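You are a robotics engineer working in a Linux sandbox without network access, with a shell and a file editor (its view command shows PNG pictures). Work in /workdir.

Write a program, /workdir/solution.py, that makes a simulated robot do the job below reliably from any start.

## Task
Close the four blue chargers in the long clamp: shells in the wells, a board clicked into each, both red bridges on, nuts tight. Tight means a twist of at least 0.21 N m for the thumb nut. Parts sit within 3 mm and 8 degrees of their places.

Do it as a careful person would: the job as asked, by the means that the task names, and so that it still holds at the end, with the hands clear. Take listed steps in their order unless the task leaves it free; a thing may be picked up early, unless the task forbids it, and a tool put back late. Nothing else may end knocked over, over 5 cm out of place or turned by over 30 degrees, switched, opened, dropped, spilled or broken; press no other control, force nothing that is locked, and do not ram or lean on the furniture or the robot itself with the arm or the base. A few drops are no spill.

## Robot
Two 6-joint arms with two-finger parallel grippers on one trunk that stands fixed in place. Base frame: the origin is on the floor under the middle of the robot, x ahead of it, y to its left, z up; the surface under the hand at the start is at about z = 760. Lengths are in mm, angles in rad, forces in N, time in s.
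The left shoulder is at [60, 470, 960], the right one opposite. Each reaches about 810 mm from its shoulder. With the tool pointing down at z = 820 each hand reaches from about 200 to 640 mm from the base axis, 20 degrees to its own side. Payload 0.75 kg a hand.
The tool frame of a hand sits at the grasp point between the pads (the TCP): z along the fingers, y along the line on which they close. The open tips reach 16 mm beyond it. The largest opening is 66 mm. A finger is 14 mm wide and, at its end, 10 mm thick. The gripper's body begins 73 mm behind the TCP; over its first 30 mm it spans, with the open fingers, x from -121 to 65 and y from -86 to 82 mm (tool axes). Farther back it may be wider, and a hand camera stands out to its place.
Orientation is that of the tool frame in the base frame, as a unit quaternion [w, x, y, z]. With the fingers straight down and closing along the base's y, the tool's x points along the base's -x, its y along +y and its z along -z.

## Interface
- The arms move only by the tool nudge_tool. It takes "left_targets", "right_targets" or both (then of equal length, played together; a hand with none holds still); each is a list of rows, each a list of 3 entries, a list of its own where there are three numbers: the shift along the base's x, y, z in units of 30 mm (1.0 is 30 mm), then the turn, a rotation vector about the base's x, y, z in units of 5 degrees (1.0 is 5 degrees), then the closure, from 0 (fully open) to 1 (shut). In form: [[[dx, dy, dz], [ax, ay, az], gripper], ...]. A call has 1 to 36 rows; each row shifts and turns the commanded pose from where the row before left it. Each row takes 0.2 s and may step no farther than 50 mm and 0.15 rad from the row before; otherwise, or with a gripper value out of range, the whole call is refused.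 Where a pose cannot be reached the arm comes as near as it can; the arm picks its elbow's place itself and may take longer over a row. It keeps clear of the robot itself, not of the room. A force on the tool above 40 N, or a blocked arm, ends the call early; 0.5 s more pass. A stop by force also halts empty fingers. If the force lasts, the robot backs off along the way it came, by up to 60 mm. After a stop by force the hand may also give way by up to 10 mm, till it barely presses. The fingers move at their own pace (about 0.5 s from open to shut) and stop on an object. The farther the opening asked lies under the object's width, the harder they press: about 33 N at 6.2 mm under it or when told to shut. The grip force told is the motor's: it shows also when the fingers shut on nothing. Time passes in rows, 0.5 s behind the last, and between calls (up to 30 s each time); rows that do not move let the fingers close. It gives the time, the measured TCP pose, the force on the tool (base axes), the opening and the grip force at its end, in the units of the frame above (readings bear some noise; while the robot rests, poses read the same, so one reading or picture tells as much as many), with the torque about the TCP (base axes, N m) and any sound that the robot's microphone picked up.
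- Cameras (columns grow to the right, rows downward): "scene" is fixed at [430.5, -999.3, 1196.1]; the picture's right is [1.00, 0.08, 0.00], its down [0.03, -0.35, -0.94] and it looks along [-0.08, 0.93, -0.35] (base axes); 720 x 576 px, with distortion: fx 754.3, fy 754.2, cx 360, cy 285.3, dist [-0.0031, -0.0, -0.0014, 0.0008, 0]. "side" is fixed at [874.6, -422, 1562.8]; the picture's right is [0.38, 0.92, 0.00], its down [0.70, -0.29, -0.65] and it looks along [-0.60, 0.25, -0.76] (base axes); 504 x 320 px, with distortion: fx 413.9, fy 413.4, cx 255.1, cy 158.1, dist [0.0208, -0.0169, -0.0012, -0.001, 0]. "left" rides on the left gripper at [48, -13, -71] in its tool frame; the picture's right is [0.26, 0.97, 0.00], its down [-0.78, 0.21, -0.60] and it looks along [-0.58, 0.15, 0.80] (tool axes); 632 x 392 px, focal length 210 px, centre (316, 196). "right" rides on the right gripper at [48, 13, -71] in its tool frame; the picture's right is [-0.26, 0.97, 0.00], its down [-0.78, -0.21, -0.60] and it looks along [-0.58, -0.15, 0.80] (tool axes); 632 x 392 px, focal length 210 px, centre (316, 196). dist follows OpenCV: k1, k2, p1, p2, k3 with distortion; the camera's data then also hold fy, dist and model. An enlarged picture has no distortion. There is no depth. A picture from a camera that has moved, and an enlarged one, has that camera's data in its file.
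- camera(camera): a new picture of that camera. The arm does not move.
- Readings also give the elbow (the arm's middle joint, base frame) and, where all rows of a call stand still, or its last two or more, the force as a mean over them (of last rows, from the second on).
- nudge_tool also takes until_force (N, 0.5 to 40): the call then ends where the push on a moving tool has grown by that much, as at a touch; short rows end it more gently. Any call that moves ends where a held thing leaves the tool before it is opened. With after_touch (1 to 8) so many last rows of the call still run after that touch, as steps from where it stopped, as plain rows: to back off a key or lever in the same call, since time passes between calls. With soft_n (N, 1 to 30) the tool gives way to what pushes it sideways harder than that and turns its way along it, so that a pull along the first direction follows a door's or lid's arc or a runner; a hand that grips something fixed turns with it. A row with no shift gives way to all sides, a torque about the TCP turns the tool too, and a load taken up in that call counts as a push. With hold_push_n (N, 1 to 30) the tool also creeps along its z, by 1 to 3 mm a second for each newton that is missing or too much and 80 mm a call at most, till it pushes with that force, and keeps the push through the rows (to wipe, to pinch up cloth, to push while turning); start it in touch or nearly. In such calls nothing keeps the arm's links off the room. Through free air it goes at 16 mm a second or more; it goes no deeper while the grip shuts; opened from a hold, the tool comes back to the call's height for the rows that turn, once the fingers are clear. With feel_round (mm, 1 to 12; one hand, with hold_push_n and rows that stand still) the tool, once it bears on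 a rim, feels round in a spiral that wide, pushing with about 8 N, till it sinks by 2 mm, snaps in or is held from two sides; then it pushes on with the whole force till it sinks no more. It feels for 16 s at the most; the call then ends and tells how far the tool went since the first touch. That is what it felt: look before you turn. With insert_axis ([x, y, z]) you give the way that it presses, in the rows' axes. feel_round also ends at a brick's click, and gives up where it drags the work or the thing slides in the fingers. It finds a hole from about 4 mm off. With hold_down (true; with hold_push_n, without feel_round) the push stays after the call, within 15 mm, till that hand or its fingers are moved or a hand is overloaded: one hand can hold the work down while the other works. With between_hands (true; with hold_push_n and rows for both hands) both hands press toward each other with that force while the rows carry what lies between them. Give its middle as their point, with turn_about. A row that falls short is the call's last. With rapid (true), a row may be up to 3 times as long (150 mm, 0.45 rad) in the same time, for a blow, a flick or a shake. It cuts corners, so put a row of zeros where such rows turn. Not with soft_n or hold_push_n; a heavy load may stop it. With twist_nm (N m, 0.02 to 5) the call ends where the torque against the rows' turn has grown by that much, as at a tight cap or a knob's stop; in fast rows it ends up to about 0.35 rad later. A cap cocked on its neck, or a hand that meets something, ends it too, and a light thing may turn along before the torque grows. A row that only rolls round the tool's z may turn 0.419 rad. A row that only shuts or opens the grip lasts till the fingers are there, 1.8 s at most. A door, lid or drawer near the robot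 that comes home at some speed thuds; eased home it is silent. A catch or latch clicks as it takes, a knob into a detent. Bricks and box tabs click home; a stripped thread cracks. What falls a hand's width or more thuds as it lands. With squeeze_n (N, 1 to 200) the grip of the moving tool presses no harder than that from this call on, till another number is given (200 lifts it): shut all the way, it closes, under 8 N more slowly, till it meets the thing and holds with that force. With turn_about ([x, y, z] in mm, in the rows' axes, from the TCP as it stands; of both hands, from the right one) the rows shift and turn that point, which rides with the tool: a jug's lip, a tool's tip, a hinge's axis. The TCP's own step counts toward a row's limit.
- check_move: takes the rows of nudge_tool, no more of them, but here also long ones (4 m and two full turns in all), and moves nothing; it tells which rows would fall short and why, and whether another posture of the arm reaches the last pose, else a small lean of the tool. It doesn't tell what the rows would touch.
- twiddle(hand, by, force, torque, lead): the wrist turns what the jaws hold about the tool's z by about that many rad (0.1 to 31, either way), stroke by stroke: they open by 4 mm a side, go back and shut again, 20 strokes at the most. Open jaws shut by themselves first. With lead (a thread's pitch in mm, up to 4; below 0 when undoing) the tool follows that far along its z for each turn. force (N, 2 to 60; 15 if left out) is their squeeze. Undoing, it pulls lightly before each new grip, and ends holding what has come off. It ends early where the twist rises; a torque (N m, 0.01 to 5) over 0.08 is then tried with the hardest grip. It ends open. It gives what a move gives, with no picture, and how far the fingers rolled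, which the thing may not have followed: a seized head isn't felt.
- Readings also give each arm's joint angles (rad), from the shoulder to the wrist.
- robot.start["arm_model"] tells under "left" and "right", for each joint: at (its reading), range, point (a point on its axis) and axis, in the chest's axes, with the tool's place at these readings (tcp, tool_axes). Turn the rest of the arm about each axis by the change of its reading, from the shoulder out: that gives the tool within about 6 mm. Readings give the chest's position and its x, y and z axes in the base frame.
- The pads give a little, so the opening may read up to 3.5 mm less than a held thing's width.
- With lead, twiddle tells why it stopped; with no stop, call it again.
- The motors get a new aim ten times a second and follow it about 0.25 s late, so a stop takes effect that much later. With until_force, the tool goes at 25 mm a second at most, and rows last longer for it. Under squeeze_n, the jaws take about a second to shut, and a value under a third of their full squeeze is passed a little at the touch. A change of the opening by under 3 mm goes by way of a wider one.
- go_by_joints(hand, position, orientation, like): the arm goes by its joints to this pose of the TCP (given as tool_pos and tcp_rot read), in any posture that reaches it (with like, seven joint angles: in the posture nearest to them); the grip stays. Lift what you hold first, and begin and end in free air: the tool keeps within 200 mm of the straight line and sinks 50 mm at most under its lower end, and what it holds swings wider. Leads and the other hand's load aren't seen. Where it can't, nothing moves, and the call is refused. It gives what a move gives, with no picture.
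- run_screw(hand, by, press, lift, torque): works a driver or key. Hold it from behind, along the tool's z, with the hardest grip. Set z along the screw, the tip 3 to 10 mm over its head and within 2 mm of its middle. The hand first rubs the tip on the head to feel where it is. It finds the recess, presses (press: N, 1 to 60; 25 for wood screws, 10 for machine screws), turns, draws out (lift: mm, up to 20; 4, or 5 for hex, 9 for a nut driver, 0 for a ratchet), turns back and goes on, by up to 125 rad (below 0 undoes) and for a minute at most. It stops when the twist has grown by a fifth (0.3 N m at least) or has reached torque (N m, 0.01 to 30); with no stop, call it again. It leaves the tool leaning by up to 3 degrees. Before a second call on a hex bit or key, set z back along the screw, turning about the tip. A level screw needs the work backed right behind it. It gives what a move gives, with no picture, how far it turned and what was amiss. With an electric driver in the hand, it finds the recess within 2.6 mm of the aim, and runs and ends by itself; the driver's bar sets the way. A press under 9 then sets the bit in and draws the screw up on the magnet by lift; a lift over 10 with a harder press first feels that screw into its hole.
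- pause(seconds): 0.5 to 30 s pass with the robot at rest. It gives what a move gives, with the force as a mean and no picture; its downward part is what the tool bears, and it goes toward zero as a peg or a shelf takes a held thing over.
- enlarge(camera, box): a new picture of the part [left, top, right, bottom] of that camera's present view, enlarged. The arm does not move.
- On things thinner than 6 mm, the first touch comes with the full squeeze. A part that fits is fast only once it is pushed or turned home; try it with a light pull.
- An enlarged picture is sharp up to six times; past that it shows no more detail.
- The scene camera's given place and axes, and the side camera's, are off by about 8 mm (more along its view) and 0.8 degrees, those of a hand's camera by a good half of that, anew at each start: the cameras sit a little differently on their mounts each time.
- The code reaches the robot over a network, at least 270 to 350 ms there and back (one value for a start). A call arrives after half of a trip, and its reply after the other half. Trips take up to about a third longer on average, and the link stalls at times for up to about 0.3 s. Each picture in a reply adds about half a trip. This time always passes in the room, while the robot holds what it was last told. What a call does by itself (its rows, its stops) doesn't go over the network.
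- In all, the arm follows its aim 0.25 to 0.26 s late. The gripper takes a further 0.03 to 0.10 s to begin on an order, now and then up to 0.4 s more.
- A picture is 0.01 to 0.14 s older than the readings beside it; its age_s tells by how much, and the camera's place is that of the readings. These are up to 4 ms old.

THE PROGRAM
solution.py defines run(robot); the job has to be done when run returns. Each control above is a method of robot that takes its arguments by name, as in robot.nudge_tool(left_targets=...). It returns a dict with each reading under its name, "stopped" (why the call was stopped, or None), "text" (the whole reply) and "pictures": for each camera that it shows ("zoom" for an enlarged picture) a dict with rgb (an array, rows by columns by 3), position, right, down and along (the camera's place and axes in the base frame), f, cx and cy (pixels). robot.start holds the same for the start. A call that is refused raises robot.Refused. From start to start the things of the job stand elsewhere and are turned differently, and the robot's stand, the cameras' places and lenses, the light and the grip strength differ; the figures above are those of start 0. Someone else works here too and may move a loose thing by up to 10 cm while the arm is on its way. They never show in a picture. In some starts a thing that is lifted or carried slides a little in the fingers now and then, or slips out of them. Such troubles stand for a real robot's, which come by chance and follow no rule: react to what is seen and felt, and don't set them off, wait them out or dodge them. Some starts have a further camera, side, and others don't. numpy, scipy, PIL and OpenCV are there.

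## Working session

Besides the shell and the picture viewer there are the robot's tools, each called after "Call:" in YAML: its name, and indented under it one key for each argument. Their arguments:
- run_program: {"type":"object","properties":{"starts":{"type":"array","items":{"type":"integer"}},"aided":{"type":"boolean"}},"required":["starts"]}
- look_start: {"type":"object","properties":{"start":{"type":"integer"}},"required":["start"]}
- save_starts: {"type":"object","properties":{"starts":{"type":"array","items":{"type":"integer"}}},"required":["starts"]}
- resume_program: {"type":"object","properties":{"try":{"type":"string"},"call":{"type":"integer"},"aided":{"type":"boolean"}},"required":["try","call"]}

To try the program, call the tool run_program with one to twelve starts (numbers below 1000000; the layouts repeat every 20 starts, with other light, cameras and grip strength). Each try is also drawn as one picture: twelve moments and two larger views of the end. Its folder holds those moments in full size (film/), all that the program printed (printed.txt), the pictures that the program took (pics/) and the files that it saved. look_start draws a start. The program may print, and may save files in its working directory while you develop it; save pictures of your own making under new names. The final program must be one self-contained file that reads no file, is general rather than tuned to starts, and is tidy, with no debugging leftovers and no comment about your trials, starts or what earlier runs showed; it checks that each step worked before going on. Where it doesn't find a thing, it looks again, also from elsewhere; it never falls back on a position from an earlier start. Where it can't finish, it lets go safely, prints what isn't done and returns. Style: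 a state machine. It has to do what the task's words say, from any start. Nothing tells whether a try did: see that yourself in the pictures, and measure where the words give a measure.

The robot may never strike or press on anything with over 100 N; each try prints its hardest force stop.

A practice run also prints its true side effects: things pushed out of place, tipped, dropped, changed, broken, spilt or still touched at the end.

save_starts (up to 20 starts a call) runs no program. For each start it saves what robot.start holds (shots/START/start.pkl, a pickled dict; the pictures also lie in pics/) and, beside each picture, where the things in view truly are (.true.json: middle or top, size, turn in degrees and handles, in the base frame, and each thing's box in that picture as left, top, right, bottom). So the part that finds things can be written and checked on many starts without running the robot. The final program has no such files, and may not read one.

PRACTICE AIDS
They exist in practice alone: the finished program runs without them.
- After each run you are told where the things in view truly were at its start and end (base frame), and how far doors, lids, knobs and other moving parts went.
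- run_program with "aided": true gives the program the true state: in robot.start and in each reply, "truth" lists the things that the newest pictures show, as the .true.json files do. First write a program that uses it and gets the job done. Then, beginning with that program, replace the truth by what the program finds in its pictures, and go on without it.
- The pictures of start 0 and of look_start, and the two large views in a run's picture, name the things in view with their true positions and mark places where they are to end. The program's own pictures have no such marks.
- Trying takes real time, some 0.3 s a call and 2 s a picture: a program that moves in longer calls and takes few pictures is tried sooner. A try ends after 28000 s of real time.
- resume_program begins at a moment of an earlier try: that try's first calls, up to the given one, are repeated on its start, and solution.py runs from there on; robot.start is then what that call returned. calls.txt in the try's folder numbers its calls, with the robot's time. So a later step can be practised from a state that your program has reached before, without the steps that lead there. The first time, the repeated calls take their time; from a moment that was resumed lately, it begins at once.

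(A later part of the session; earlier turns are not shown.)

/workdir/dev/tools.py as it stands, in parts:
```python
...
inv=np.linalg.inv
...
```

Call:
run_program:
  starts: [12]

```text
start 12: the program ran to its end; ended at 185 s after 96 calls; force stops 0; side effects: none; picture: runs/005_start12/film.png
truly, at the start (base frame, mm): blue shell middle [472.0, 80.0, 793.0], turned -90.0 degrees; blue shell middle [472.0, 20.0, 793.0], turned -90.0 degrees; blue shell middle [472.0, -40.0, 793.0], turned -90.0 degrees; blue shell middle [472.0, -100.0, 793.0], turned -90.0 degrees; red bridge middle [331.0, -9.0, 767.0], turned 129.0 degrees; red bridge middle [340.0, -194.0, 767.0], turned 157.0 degrees; tested board middle [418.0, 80.0, 791.0], turned -90.0 degrees; tested board middle [418.0, 20.0, 791.0], turned -90.0 degrees; tested board middle [418.0, -40.0, 791.0], turned -90.0 degrees; tested board middle [418.0, -100.0, 791.0], turned -90.0 degrees; thumb nut middle [302.0, -388.0, 768.0], turned 41.0 degrees; thumb nut middle [364.0, -403.0, 768.0], turned -41.0 degrees; grey kit tray middle [445.0, -10.0, 774.0], turned -90.0 degrees; fitted charger board middle [617.0, -114.0, 770.0], turned -105.0 degrees; fitted charger board middle [641.0, -216.0, 770.0], turned -50.0 degrees; charger middle [628.0, -117.0, 770.0], turned -105.0 degrees
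truly, at the end (base frame, mm): blue shell middle [472.0, 80.0, 793.0], turned -90.0 degrees; blue shell middle [472.0, 20.0, 793.0], turned -90.0 degrees; blue shell middle [472.0, -40.0, 793.0], turned -90.0 degrees; blue shell middle [472.0, -100.0, 793.0], turned -90.0 degrees; red bridge middle [331.0, -9.0, 767.0], turned 129.0 degrees; red bridge middle [340.0, -194.0, 767.0], turned 157.0 degrees; tested board middle [418.0, 80.0, 791.0], turned -90.0 degrees; tested board middle [418.0, 20.0, 791.0], turned -90.0 degrees; tested board middle [418.0, -40.0, 791.0], turned -90.0 degrees; tested board middle [418.0, -100.0, 791.0], turned -90.0 degrees; thumb nut middle [302.0, -388.0, 768.0], turned 41.0 degrees; thumb nut middle [364.0, -403.0, 768.0], turned -41.0 degrees; grey kit tray middle [445.0, -10.0, 774.0], turned -90.0 degrees; fitted charger board middle [641.0, -216.0, 770.0], turned -50.0 degrees; charger middle [650.0, -208.0, 770.0], turned -50.0 degrees; fitted charger board middle [617.0, -114.0, 770.0], turned -105.0 degrees
truly, parts that move: tester power button slides from 0 (shut) to 3 (open) mm: -0 at the start, -0 to -0 on the way, -0 at the end
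ight 166.6 cmd [ 331.5 -287.1  770.1] err [1.  0.5 6.1] [ 0.11 -0.12  0.11] F [-2.2, -2.6, 12.9] w 0.0 18.5 None
[332.5, -286.6, 776.2] [-2.52, -3.0, 11.43]
right 168.1 cmd [ 331.5 -287.1  767.1] err [1.2 0.5 9. ] [ 0.23 -0.12  0.12] F [-6.4, -5.0, 24.8] w 0.0 18.5 None
[332.7, -286.6, 776.1] [-6.22, -4.29, 21.89]
right 169.6 cmd [ 331.5 -287.1  764.1] err [ 1.3  0.5 11.9] [ 0.23 -0.23  0.12] F [-9.4, -7.9, 33.4] w 0.0 19.3 None
[332.8, -286.6, 776.0] [-9.83, -7.78, 32.1]
right 171.0 cmd [ 331.5 -287.1  799.1] err [-5.  -3.3 -7.2] [-0.8   1.37  0.12] F [-0.7, -1.0, -4.6] w 0.0 19.3 None
right 172.2 cmd [ 331.5 -287.1  787.1] err [-0.3 -0.3  2.8] [-0.    0.11  0.12] F [-2.5, -2.5, 2.5] w 0.0 19.4 None
right 174.6 cmd [ 331.5 -287.1  747.1] err [ 0.4  0.2 29. ] [ 0.69 -0.92  0.23] F [-1.0, 1.0, 3.9] w 0.0 19.2 stopped in row 7 (right hand): the force on the tool changed by as much as was asked; the commanded pose now lies on the row's line, as far along as the tool got
t: 174.6
left_tool_pos: [279.5, 78.7, 1084.9]
left_tcp_rot: [-0.003, 0.001, 1.0, 0.006]
left_contact ... 8, 0.005, 0.579, 0.583]
right_elbow: [189.2, -382.6, 1223.0]
right joints allow a turn about the tool's z of: [2.443, -3.665]
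chest position: [0.1, -0.0, 960.1]
chest axes: [[1.0, 0.0, 0.0001], [0.0, 1.0, -0.0001], [-0.0001, 0.0001, 1.0]]
stopped in row 7 (right hand): the force on the tool changed by as much as was asked; the commanded pose now lies on the row's line, as far along as the tool got [331.9, -286.9, 776.1]
right 176.2 cmd [ 331.9 -286.9  776.1] err [-0.8 -0.6  0.3] [-0.34  0.23 -0.23] F [-0.8, -0.1, -0.1] w 0.0 19.1 None
right 177.7 cmd [ 331.9 -286.9  773.1] err [-0.1  0.2  3.1] [-0.11  0.   -0.12] F [-2.3, -2.9, 3.5] w 0.0 19.1 None
[331.8, -286.7, 776.2] [-0.48, -0.55, 3.31]
right 179.2 cmd [ 331.9 -286.9  770.1] err [0.1 0.1 5.9] [-0.    0.11  0.  ] F [-4.6, -3.5, 15.2] w 0.0 19.7 None
[332.0, -286.8, 776.0] [-4.1, -3.03, 13.46]
right 180.6 cmd [ 331.9 -286.9  767.1] err [0.2 0.1 8.8] [-0.    0.11  0.  ] F [-11.6, -8.0, 25.5] w 0.0 18.9 None
[332.1, -286.8, 775.9] [-10.67, -6.64, 24.18]
right 182.1 cmd [ 331.9 -286.9  764.1] err [ 0.3  0.1 11.7] [-0.    0.11  0.  ] F [-13.4, -9.3, 35.1] w 0.0 19.1 None
[332.2, -286.8, 775.8] [-13.32, -9.03, 32.84]
right 183.5 cmd [ 331.9 -286.9  799.1] err [-6.1 -4.  -8.3] [-1.03  1.83  0.  ] F [-1.5, -0.7, -3.8] w 0.0 19.2 None
right 184.8 cmd [ 331.9 -286.9  787.1] err [-0.2  0.   3.3] [0.11 0.11 0.  ] F [0.9, -0.1, 2.6] w 0.0 18.9 None
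```

```bash
cd /workdir; cut -c1-170 runs/005_start12/printed.txt | sed 's/ w 6.*//' | grep -v '^left\|^chest\|joint'
```

```text
right 4.2 cmd [ 460. -290.  900.] err [-1.9  0.6  5.9] [-1.16 -0.72  0.26] F [0.5, 0.3, 3.1]
-- 15 2
right 6.0 cmd [ 460. -290.  900.] err [-1.6  0.6  6.5] [-1.17 -0.44 -0.26] F [1.7, 0.4, 3.6]
right 7.9 cmd [ 460. -290.  900.] err [-0.7 -0.1  6.6] [-1.25 -0.55 -0.12] F [1.8, 0.6, 2.5]
right 9.8 cmd [ 460. -290.  900.] err [-3.1 -1.3  3.8] [-1.33 -0.12 -0.19] F [2.1, 0.1, 2.0]
right 11.6 cmd [ 460. -290.  900.] err [-1.7 -1.3  4.8] [-1.17 -0.44 -0.26] F [0.2, 1.0, 2.3]
right 13.5 cmd [ 460. -290.  900.] err [-0.8 -1.   6. ] [-1.17 -0.4  -0.42] F [1.2, -0.3, 3.5]
-- 15 4
right 15.8 cmd [ 460. -290.  900.] err [-1.7 -1.1  4.2] [-1.25 -0.36 -0.25] F [2.3, -0.1, 3.9]
right 18.1 cmd [ 460. -290.  900.] err [-1.3 -1.   4.7] [-1.25 -0.33 -0.4 ] F [1.7, -0.1, 2.7]
right 20.3 cmd [ 460. -290.  900.] err [-0.7 -1.1  4.6] [-1.25 -0.52 -0.28] F [2.6, 0.5, 2.7]
right 22.5 cmd [ 460. -290.  900.] err [-1.4 -1.2  4.3] [-1.25 -0.36 -0.25] F [1.9, 0.3, 3.3]
right 24.8 cmd [ 460. -290.  900.] err [-1.7 -1.2  4. ] [-1.24 -0.38 -0.17] F [1.9, 0.9, 2.8]
-- 25 3
right 26.9 cmd [ 460. -290.  900.] err [-0.4 -1.   5.3] [-1.17 -0.56 -0.46] F [1.4, -0.2, 2.6]
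right 29.0 cmd [ 460. -290.  900.] err [-0.7 -1.   6. ] [-1.17 -0.6  -0.3 ] F [1.6, 0.3, 1.9]
right 31.0 cmd [ 460. -290.  900.] err [-0.5 -0.8  4.6] [-1.17 -0.6  -0.3 ] F [2.3, -0.4, 3.4]
right 33.1 cmd [ 460. -290.  900.] err [-1.8 -1.2  4.1] [-1.25 -0.2  -0.21] F [3.4, 1.5, 1.8]
right 35.2 cmd [ 460. -290.  900.] err [-1.3 -1.3  6.2] [-1.25 -0.52 -0.28] F [0.3, -0.1, 2.4]
-- descent
right 36.2 cmd [ 460. -290.  897.] err [-1.9 -1.4  6.1] [-1.08 -0.5  -0.36] F [1.4, -0.1, 2.9]
right 37.3 cmd [ 460. -290.  894.] err [-1.3 -1.2  6.1] [-1.17 -0.44 -0.26] F [1.6, 0.0, 2.4]
right 38.4 cmd [ 460. -290.  891.] err [-0.8 -1.1  5.8] [-1.08 -0.5  -0.36] F [1.8, 1.0, 3.2]
right 39.5 cmd [ 460. -290.  888.] err [-0.8 -0.9  5.1] [-1.08 -0.5  -0.36] F [0.9, 0.2, 3.0]
-- ILC
0 [-1.09  0.15 -0.43] [-0.01  0.26  0.31]
0 [ 0.81  0.45 -0.03] [ 0.08 -0.08 -0.02]
0 [ 1.01  0.35 -0.23] [ 0.07 -0.06 -0.1 ]
0 [-0.29 -0.35 -0.73] [-0.17  0.37 -0.17]
0 [-0.29 -0.85 -0.33] [-0.17  0.02 -0.08]
1 [-0.87  0.6   2.2 ] [ 0.5  -0.33  0.01]
1 [ 1.33 -1.6  -0.9 ] [-0.43  0.04  0.18]
1 [-1.07  0.6  -2.8 ] [0.15 0.3  0.15]
1 [-1.57 -0.1  -0.4 ] [-0.09  0.45 -0.15]
1 [1.33 0.9  3.9 ] [ 0.32 -0.54  0.21]
2 [-1.66 -0.06 -3.9 ] [-0.09  0.45 -0.15]
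2 [ 0.04 -0.46  0.3 ] [-0.17 -0.14 -0.11]
2 [1.34 0.34 2.8 ] [-0.01 -0.33  0.01]
2 [ 0.94 -0.06  0.7 ] [ 0.08 -0.27  0.11]
2 [0.64 0.14 0.2 ] [ 0.08 -0.27  0.11]
right 73.6 cmd [ 400. -100.  890.] err [-4.1 -3.3 -0.6] [-1.13 -0.16 -0.  ] F [-5.4, -7.7, 0.3]
-- 15 2
right 75.5 cmd [ 400. -100.  890.] err [-1.4  0.   5.5] [-0.81 -0.65 -0.  ] F [2.0, 1.5, 3.2]
right 77.4 cmd [ 400. -100.  890.] err [-1.6  0.3  5. ] [-0.89 -0.57 -0.  ] F [1.7, 1.5, 3.3]
right 79.3 cmd [ 400. -100.  890.] err [-2.7 -0.5  2.4] [-1.05 -0.41 -0.  ] F [3.0, 1.6, 2.2]
right 81.1 cmd [ 400. -100.  890.] err [-3.2 -1.3  1.1] [-1.13 -0.32 -0.  ] F [1.5, 2.5, 1.9]
right 83.0 cmd [ 400. -100.  890.] err [-2.7 -0.9  3.1] [-1.05 -0.41 -0.  ] F [1.7, 1.3, 2.2]
-- 15 4
right 85.2 cmd [ 400. -100.  890.] err [-2.3 -0.8  3.2] [-1.05 -0.41 -0.  ] F [2.4, 1.4, 2.5]
right 87.5 cmd [ 400. -100.  890.] err [-2.3 -1.1  2.6] [-1.05 -0.41 -0.  ] F [1.1, 2.4, 3.2]
right 89.8 cmd [ 400. -100.  890.] err [-2.3 -1.8  1.5] [-1.13 -0.32 -0.  ] F [2.7, 2.8, 3.1]
right 92.0 cmd [ 400. -100.  890.] err [-1.6 -1.1  2.4] [-1.05 -0.41 -0.  ] F [2.5, 0.9, 2.1]
right 94.3 cmd [ 400. -100.  890.] err [-1.3 -1.   2.8] [-1.05 -0.41 -0.  ] F [1.0, 2.0, 4.2]
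-- 25 3
right 96.4 cmd [ 400. -100.  890.] err [-1.7 -1.6  2.1] [-1.13 -0.32 -0.  ] F [0.8, 2.0, 2.1]
right 98.5 cmd [ 400. -100.  890.] err [-2.6 -2.5 -0.7] [-1.3  -0.16 -0.  ] F [1.7, 3.5, 2.3]
right 100.6 cmd [ 400. -100.  890.] err [-2.3 -1.9  0.8] [-1.22 -0.24 -0.  ] F [3.0, 1.6, 2.9]
right 102.7 cmd [ 400. -100.  890.] err [-2.3 -2.   0.8] [-1.22 -0.24 -0.  ] F [2.7, 2.9, 2.5]
right 104.7 cmd [ 400. -100.  890.] err [-2.1 -1.9  1.2] [-1.22 -0.24 -0.  ] F [1.9, 2.7, 2.5]
-- descent
right 105.8 cmd [ 400. -100.  887.] err [-1.9 -1.8  2.6] [-1.05 -0.41 -0.  ] F [1.2, 1.7, 2.0]
right 106.8 cmd [ 400. -100.  884.] err [-1.8 -1.8  3.4] [-1.05 -0.41 -0.  ] F [1.5, 1.7, 2.6]
right 107.9 cmd [ 400. -100.  881.] err [-1.6 -1.4  3.1] [-1.05 -0.41 -0.  ] F [0.4, 0.4, 1.5]
right 109.0 cmd [ 400. -100.  878.] err [-1.3 -0.9  2.9] [-1.05 -0.41 -0.  ] F [2.0, 1.8, 2.6]
-- ILC
0 [-2.29 -0.85 -5.43] [-0.73  0.08 -0.08]
0 [ 0.41 -0.45 -1.63] [ 0.08  0.4  -0.08]
0 [1.51 0.55 1.37] [0.16 0.16 0.16]
0 [ 0.41 -1.35 -3.73] [-0.08  0.24  0.16]
0 [-1.29  0.85 -1.13] [-0.32 -0.   -0.4 ]
1 [-1.17 -0.   -0.8 ] [-0.24 -0.08 -0.  ]
1 [0.43 0.9  1.3 ] [ 0.16 -0.16 -0.  ]
1 [0.73 0.4  1.9 ] [ 0.16  0.   -0.  ]
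1 [-0.47 -1.1  -0.7 ] [-0.    0.16 -0.  ]
1 [1.03 0.8  3.1 ] [ 0.32 -0.16 -0.  ]
2 [-1.56  0.64 -6.4 ] [-0.57  0.41 -0.  ]
2 [-0.56 -0.36  0.8 ] [-0.16 -0.   -0.16]
2 [-0.16 -1.76  1.  ] [0.16 0.   0.49]
2 [1.94 0.24 5.  ] [ 0.57 -0.41  0.16]
2 [1.04 0.04 4.2 ] [ 0.49 -0.32 -0.4 ]
right 144.5 cmd [ 330. -290.  900.] err [-3.  -0.3 -3.5] [-0.46  0.8   0.  ] F [5.9, 5.8, -0.8] w 0.0 19.2 None
right 146.6 cmd [ 330. -290.  800.] err [-2.7  0.1  7.6] [ 0.46 -0.46  0.  ] F [0.9, 1.5, 3.2] w 0.0 19.2 None
right 149.6 cmd [ 330. -290.  760.] err [-2.   0.7 16.2] [ 0.46 -0.46  0.11] F [-1.7, -1.1, 1.1] w 0.0 19.3 stopped in row 11 (right hand): the force on the tool changed 
t: 149.6
right_elbow: [186.1, -386.1, 1224.8]
stopped in row 11 (right hand): the force on the tool changed by as much as was asked; the commanded pose now lies on the row's line, as far along as the tool got [328.0,
right 151.2 cmd [ 328.  -289.3  776.2] err [-0.1 -0.1  0.1] [0. 0. 0.] F [-2.2, -1.7, 1.0] w 0.0 19.3 None
right 152.7 cmd [ 328.  -289.3  773.2] err [0.5 0.3 2.9] [0. 0. 0.] F [-2.4, -2.0, 5.7] w 0.0 18.5 None
[328.5, -289.0, 776.1] [-2.23, -2.02, 3.84]
right 154.1 cmd [ 328.  -289.3  770.2] err [0.8 0.2 6. ] [ 0.   -0.11 -0.  ] F [-5.6, -4.3, 17.3] w 0.0 18.6 None
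[328.8, -289.1, 776.2] [-5.51, -3.91, 15.2]
right 155.6 cmd [ 328.  -289.3  767.2] err [0.9 0.2 8.9] [-0.   -0.12  0.11] F [-10.0, -6.9, 26.4] w 0.0 18.6 None
[328.9, -289.1, 776.1] [-9.23, -7.5, 25.41]
right 157.1 cmd [ 328.  -289.3  764.2] err [ 1.   0.2 11.8] [-0.   -0.12  0.11] F [-12.3, -10.2, 34.0] w 0.0 19.4 None
[329.0, -289.1, 776.0] [-11.79, -9.93, 32.95]
right 158.5 cmd [ 328.  -289.3  799.2] err [-3.6 -2.6 -7.8] [-0.92  1.37  0.  ] F [-1.5, -0.9, -4.5] w 0.0 19.3 None
right 159.8 cmd [ 328.  -289.3  787.2] err [0.9 0.5 3. ] [-0.    0.11  0.12] F [-2.8, -1.6, 1.6] w 0.0 18.9 None
right 162.0 cmd [ 328.  -289.3  747.2] err [ 3.5  2.2 28.9] [ 0.8  -1.03  0.11] F [-2.1, -1.2, 0.3] w 0.0 18.9 stopped in row 7 (right hand): the force on the tool change
t: 162.0
right_elbow: [188.7, -384.2, 1223.9]
stopped in row 7 (right hand): the force on the tool changed by as much as was asked; the commanded pose now lies on the row's line, as far along as the tool got [331.5, 
right 163.7 cmd [ 331.5 -287.1  776.1] err [0.  0.1 0.1] [-0.    0.11  0.  ] F [-1.4, -1.8, -0.3] w 0.0 19.0 None
right 165.2 cmd [ 331.5 -287.1  773.1] err [0.5 0.4 3.1] [0. 0. 0.] F [-0.7, -0.3, 2.4] w 0.0 19.1 None
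[332.0, -286.7, 776.2] [-0.96, -0.15, 2.5]
right 166.6 cmd [ 331.5 -287.1  770.1] err [1.  0.5 6.1] [ 0.11 -0.12  0.11] F [-2.2, -2.6, 12.9] w 0.0 18.5 None
[332.5, -286.6, 776.2] [-2.52, -3.0, 11.43]
right 168.1 cmd [ 331.5 -287.1  767.1] err [1.2 0.5 9. ] [ 0.23 -0.12  0.12] F [-6.4, -5.0, 24.8] w 0.0 18.5 None
[332.7, -286.6, 776.1] [-6.22, -4.29, 21.89]
right 169.6 cmd [ 331.5 -287.1  764.1] err [ 1.3  0.5 11.9] [ 0.23 -0.23  0.12] F [-9.4, -7.9, 33.4] w 0.0 19.3 None
[332.8, -286.6, 776.0] [-9.83, -7.78, 32.1]
right 171.0 cmd [ 331.5 -287.1  799.1] err [-5.  -3.3 -7.2] [-0.8   1.37  0.12] F [-0.7, -1.0, -4.6] w 0.0 19.3 None
right 172.2 cmd [ 331.5 -287.1  787.1] err [-0.3 -0.3  2.8] [-0.    0.11  0.12] F [-2.5, -2.5, 2.5] w 0.0 19.4 None
right 174.6 cmd [ 331.5 -287.1  747.1] err [ 0.4  0.2 29. ] [ 0.69 -0.92  0.23] F [-1.0, 1.0, 3.9] w 0.0 19.2 stopped in row 7 (right hand): the force on the tool changed
t: 174.6
right_elbow: [189.2, -382.6, 1223.0]
stopped in row 7 (right hand): the force on the tool changed by as much as was asked; the commanded pose now lies on the row's line, as far along as the tool got [331.9, 
right 176.2 cmd [ 331.9 -286.9  776.1] err [-0.8 -0.6  0.3] [-0.34  0.23 -0.23] F [-0.8, -0.1, -0.1] w 0.0 19.1 None
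right 177.7 cmd [ 331.9 -286.9  773.1] err [-0.1  0.2  3.1] [-0.11  0.   -0.12] F [-2.3, -2.9, 3.5] w 0.0 19.1 None
[331.8, -286.7, 776.2] [-0.48, -0.55, 3.31]
right 179.2 cmd [ 331.9 -286.9  770.1] err [0.1 0.1 5.9] [-0.    0.11  0.  ] F [-4.6, -3.5, 15.2] w 0.0 19.7 None
[332.0, -286.8, 776.0] [-4.1, -3.03, 13.46]
right 180.6 cmd [ 331.9 -286.9  767.1] err [0.2 0.1 8.8] [-0.    0.11  0.  ] F [-11.6, -8.0, 25.5] w 0.0 18.9 None
[332.1, -286.8, 775.9] [-10.67, -6.64, 24.18]
right 182.1 cmd [ 331.9 -286.9  764.1] err [ 0.3  0.1 11.7] [-0.    0.11  0.  ] F [-13.4, -9.3, 35.1] w 0.0 19.1 None
[332.2, -286.8, 775.8] [-13.32, -9.03, 32.84]
right 183.5 cmd [ 331.9 -286.9  799.1] err [-6.1 -4.  -8.3] [-1.03  1.83  0.  ] F [-1.5, -0.7, -3.8] w 0.0 19.2 None
right 184.8 cmd [ 331.9 -286.9  787.1] err [-0.2  0.   3.3] [0.11 0.11 0.  ] F [0.9, -0.1, 2.6] w 0.0 18.9 None
```

```bash
mkdir -p /workdir/src; cd /workdir/src; cat > 10_geometry.py <<'E'
from collections import namedtuple

import cv2
import numpy as np
from scipy.spatial.transform import Rotation

# ------------------------------------------------------------------ geometry
# Lengths are in mm and turns in degrees; a pose is a 4 x 4 matrix.

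norm = np.linalg.norm


def turn(x=0.0, y=0.0, z=0.0):
    """The pose that turns by a rotation vector."""
    pose = np.eye(4)
    pose[:3, :3] = Rotation.from_rotvec([x, y, z], degrees=True).as_matrix()
    return pose


def shift(x=0.0, y=0.0, z=0.0):
    pose = np.eye(4)
    pose[:3, 3] = x, y, z
    return pose


def frame(place, axes):
    pose = shift(*place)
    left, _, right = np.linalg.svd(axes)
    pose[:3, :3] = left @ right
    return pose


def invert(pose):
    return np.linalg.inv(pose)


def carry(pose, points):
    return np.asarray(points, float) @ pose[:3, :3].T + pose[:3, 3]


def rotation_of(pose):
    return Rotation.from_matrix(pose[:3, :3]).as_rotvec(degrees=True)


def as_vector(pose):
    return np.r_[pose[:3, 3], rotation_of(pose)]


def as_pose(vector):
    return shift(*vector[:3]) @ turn(*vector[3:])


def gap(start, goal):
    """Shift and turn, in base axes, that lead from one pose to another."""
    return np.r_[goal[:3, 3] - start[:3, 3], rotation_of(goal @ invert(start))]


def advance(pose, step):
    return frame(pose[:3, 3] + step[:3], (turn(*step[3:]) @ pose)[:3, :3])


def heading(pose):
    return np.degrees(np.arctan2(pose[1, 0] - pose[0, 1], pose[0, 0] + pose[1, 1]))


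def lean_of(pose):
    return np.degrees(np.arccos(np.clip(pose[2, 2], -1, 1)))


def wrap(angle, period=360.0):
    return (angle + period / 2) % period - period / 2


def lattice(*axes):
    return np.stack(np.meshgrid(*axes, indexing="ij"), -1).reshape(-1, len(axes))


def span(half, step):
    count = int(half / step)
    return np.arange(-count, count + 1) * step


E
cat > 20_arm.py <<'E'
# ------------------------------------------------------------------ the arms

DOWN = turn(y=180)          # fingers down, closing along y
FULL_OPENING = 66.0
TIP_X, TIP_Z = 3.3, 16.0    # middle of the fingertips in the tool frame
DEAD_BAND = np.array([0.002, 0.014, 0.006, 0.002, 0.003, 0.002])    # rad, each joint's friction
STILL = [0.0, 0.0, 0.0]


class Trouble(Exception):
    """A step did not work; the message says what was seen or felt."""


class Arm:
    """Kinematics of one arm, and moves that close the loop on its readings."""

    def __init__(self, link, name):
        self.link, self.name = link, name
        self.side = 1 if name == "right" else -1
        model = link.robot.start["arm_model"][name]
        shoulder, elbow, wrist = (np.array(model["point"][i]) for i in (1, 3, 5))
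        self.shoulder = shoulder + link.robot.start["chest position"]
        self.upper, self.fore = norm(elbow - shoulder), norm(wrist - elbow)
        self.hand = norm(model["tcp"] - wrist)
        self.crook = np.arctan2(60, 300)
        self.limits = np.delete(model["range"], 2, axis=0)
        self.closure = 0.0
        self.slack = np.zeros(6)        # how much of each joint's dead band is taken up

    def read(self, what):
        return self.link.latest[f"{self.name}_{what}"]

    @property
    def pose(self):
        w, x, y, z = self.read("tcp_rot")
        return frame(self.read("tool_pos"), Rotation.from_quat([x, y, z, w]).as_matrix())

    @property
    def opening(self):
        return self.read("width")

    @property
    def force(self):
        return np.array(self.link.latest.get(f"{self.name}_mean force", self.read("contact_force")))

    def wrist(self, pose):
        return pose[:3, 3] - pose[:3, 2] * self.hand

    def stretch(self, pose):
        """What is left of the arm's length at this pose."""
        return self.upper + self.fore - norm(self.wrist(pose) - self.shoulder)

    def pose_at(self, joints):
        q = np.degrees(joints * [self.side, 1, 1, self.side, 1, self.side])
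        crook = np.degrees(self.crook)
        return (shift(*self.shoulder) @ turn(z=q[0]) @ turn(y=q[1] + crook) @ shift(z=self.upper)
                @ turn(y=q[2] - crook) @ shift(z=self.fore) @ turn(z=q[3]) @ turn(y=q[4])
                @ turn(z=q[5]) @ shift(z=self.hand))

    def joints_at(self, pose):
        out = self.wrist(pose) - self.shoulder
        cosine = (out @ out - self.upper ** 2 - self.fore ** 2) / (2 * self.upper * self.fore)
        bend = np.arccos(np.clip(cosine, -1, 1))
        rise = (np.arctan2(norm(out[:2]), out[2])
                - np.arctan2(self.fore * np.sin(bend), self.upper + self.fore * np.cos(bend)))
        yaw = np.arctan2(out[1], out[0])
        hand = (turn(z=np.degrees(yaw)) @ turn(y=np.degrees(rise + bend))).T @ pose
        return np.array([self.side * yaw, rise - self.crook, bend + self.crook,
                         self.side * np.arctan2(hand[1, 2], hand[0, 2]), np.arccos(hand[2, 2]),
                         self.side * np.arctan2(hand[2, 1], -hand[2, 0])])

    def reaches(self, pose, spare=8.0):
        if self.stretch(pose) < spare:
            return False
        joints = self.joints_at(pose)
        return bool(np.all(joints > self.limits[:, 0] + 0.1) and np.all(joints < self.limits[:, 1] - 0.1))

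    def play(self, path, rest=0, **options):
        """Shifts the commanded pose as the path runs from the present pose on."""
        rows, last = [], self.pose
        before = self.joints_at(last)
        for pose in path:
            step = gap(last, pose)
            parts = int(max(norm(step[:3]) / 48, norm(step[3:]) / 8.2)) + 1
            rows += [[(step[:3] / parts / 30).tolist(), (step[3:] / parts / 5).tolist(), self.closure]] * parts
            last = pose
        rows += [[STILL, STILL, self.closure]] * rest
        for first in range(0, len(rows), 36):
            reply = self.link.call("nudge_tool", **{f"{self.name}_targets": rows[first:first + 36]}, **options)
            if reply["stopped"]:
                self.slack[:] = 0
                return reply
        self.slack = np.clip(self.slack + self.joints_at(last) - self.joints_at(self.pose), -DEAD_BAND, DEAD_BAND)
        return reply

    def slide(self, goal, pace=8.0, rest=0, **options):
        """A short straight move; each joint's command leads by its dead band."""
        start = self.pose
        step = gap(start, goal)
        count = int(max(norm(step[:3]) / pace, norm(step[3:]) / 4)) + 1
        way = np.clip((self.joints_at(goal) - self.joints_at(start)) / 0.006, -1, 1)
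        lead = np.abs(way) * (np.sign(way) * DEAD_BAND - self.slack)
        extra = gap(self.pose_at(self.joints_at(start)), self.pose_at(self.joints_at(start) + lead))
        return self.play([advance(start, step * (i + 1) / count + extra) for i in range(count)], rest, **options)

    def attitude(self, pose):
        """Wrist place, lean and spin of a pose, with the spin counted as the last joint can follow."""
        upright = pose @ DOWN
        axis = np.cross([0, 0, 1], upright[:3, 2])
        lean = axis / max(norm(axis), 1e-9) * lean_of(upright)
        out = self.wrist(pose) - self.shoulder
        bearing = np.degrees(np.arctan2(out[1], out[0]))
        return np.r_[self.wrist(pose), lean, bearing + wrap(heading(turn(*-lean) @ upright) - bearing)]

    def sweep(self, *goals, pace=35.0):
        """A long move through free air, by way of the given poses."""
        path, last = [], self.attitude(self.pose)
        for goal in goals:
            change = self.attitude(goal) - last
            count = int(1.3 * max(norm(change[:3]) / pace, norm(change[3:]) / 7.5)) + 1
            for t in np.arange(1, count + 1) / count:
                at = last + change * (t + t * t * (3 - 2 * t)) / 2
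                path.append(shift(*at[:3]) @ turn(*at[3:6]) @ turn(z=at[6]) @ DOWN @ shift(z=self.hand))
            last = last + change
        reply = self.play(path, rest=1)
        if reply["stopped"]:
            raise Trouble(f"the {self.name} arm was stopped on its way: {reply['stopped']}")

    def set_opening(self, opening, **options):
        self.closure = float(np.clip(1 - opening / FULL_OPENING, 0, 1))
        return self.play([], rest=3, **options)


class Link:
    """The robot's calls, and its newest readings."""

    def __init__(self, robot):
        self.robot, self.latest = robot, robot.start

    def call(self, control, **arguments):
        reply = getattr(self.robot, control)(**arguments)
        if "right_tool_pos" in reply:
            self.latest = reply
        return reply


E
cat > ../dev/harness.py <<'E'


# ---- development harness
import pickle as _pickle, time as _time
np.set_printoptions(precision=2, suppress=True, linewidth=200)
class _Spy:
    def __init__(s, robot):
        s._r = robot; s.start = robot.start; s.Refused = robot.Refused; s.log = []; s.n = 0
        s.log.append(('start', {}, s._strip(robot.start)))
    def _strip(s, r):
        out = {k: v for k, v in r.items() if k != 'pictures'}; out['pictures'] = {}
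        for c, p in r.get('pictures', {}).items():
            s.n += 1; f = f'p{s.n:03d}.png'
            cv2.imwrite(f, np.ascontiguousarray(p['rgb'][:, :, ::-1]))
            out['pictures'][c] = {**{k: v for k, v in p.items() if k != 'rgb'}, 'file': f}
            p['file'] = f
        return out
    def __getattr__(s, name):
        def f(**k):
            r = getattr(s._r, name)(**k); s.log.append((name, k, s._strip(r))); return r
        return f
def run(robot):
    global SPY
    SPY = spy = _Spy(robot); t0 = _time.time()
    try: main(spy)
    finally:
        _pickle.dump(spy.log, open('log.pkl', 'wb')); print('real time', round(_time.time() - t0), 'calls', len(spy.log) - 1, 'pics', spy.n)
E
cat > ../dev/e4.py <<'E'
def main(robot):
    link=Link(robot); L,R=Arm(link,'left'),Arm(link,'right')
    def look(a,p,pitch=0,yaw=0,zoom=False):
        g=shift(*p)@turn(y=pitch)@turn(z=yaw)@DOWN
        assert a.reaches(g),p
        a.sweep(g); link.call('camera',camera=a.name)
    look(L,(320,260,1080))
    look(R,(320,-300,1080))
    look(R,(480,-300,1060))
    look(R,(380,-120,1020),15)
    look(R,(330,-330,980),25,30)
    look(L,(470,240,1060))
    look(L,(380,120,1020),15)
    look(L,(330,200,980),25,-30)
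E
cat 10_geometry.py 20_arm.py ../dev/e4.py ../dev/harness.py > ../solution.py
```

```text
(no output)
```

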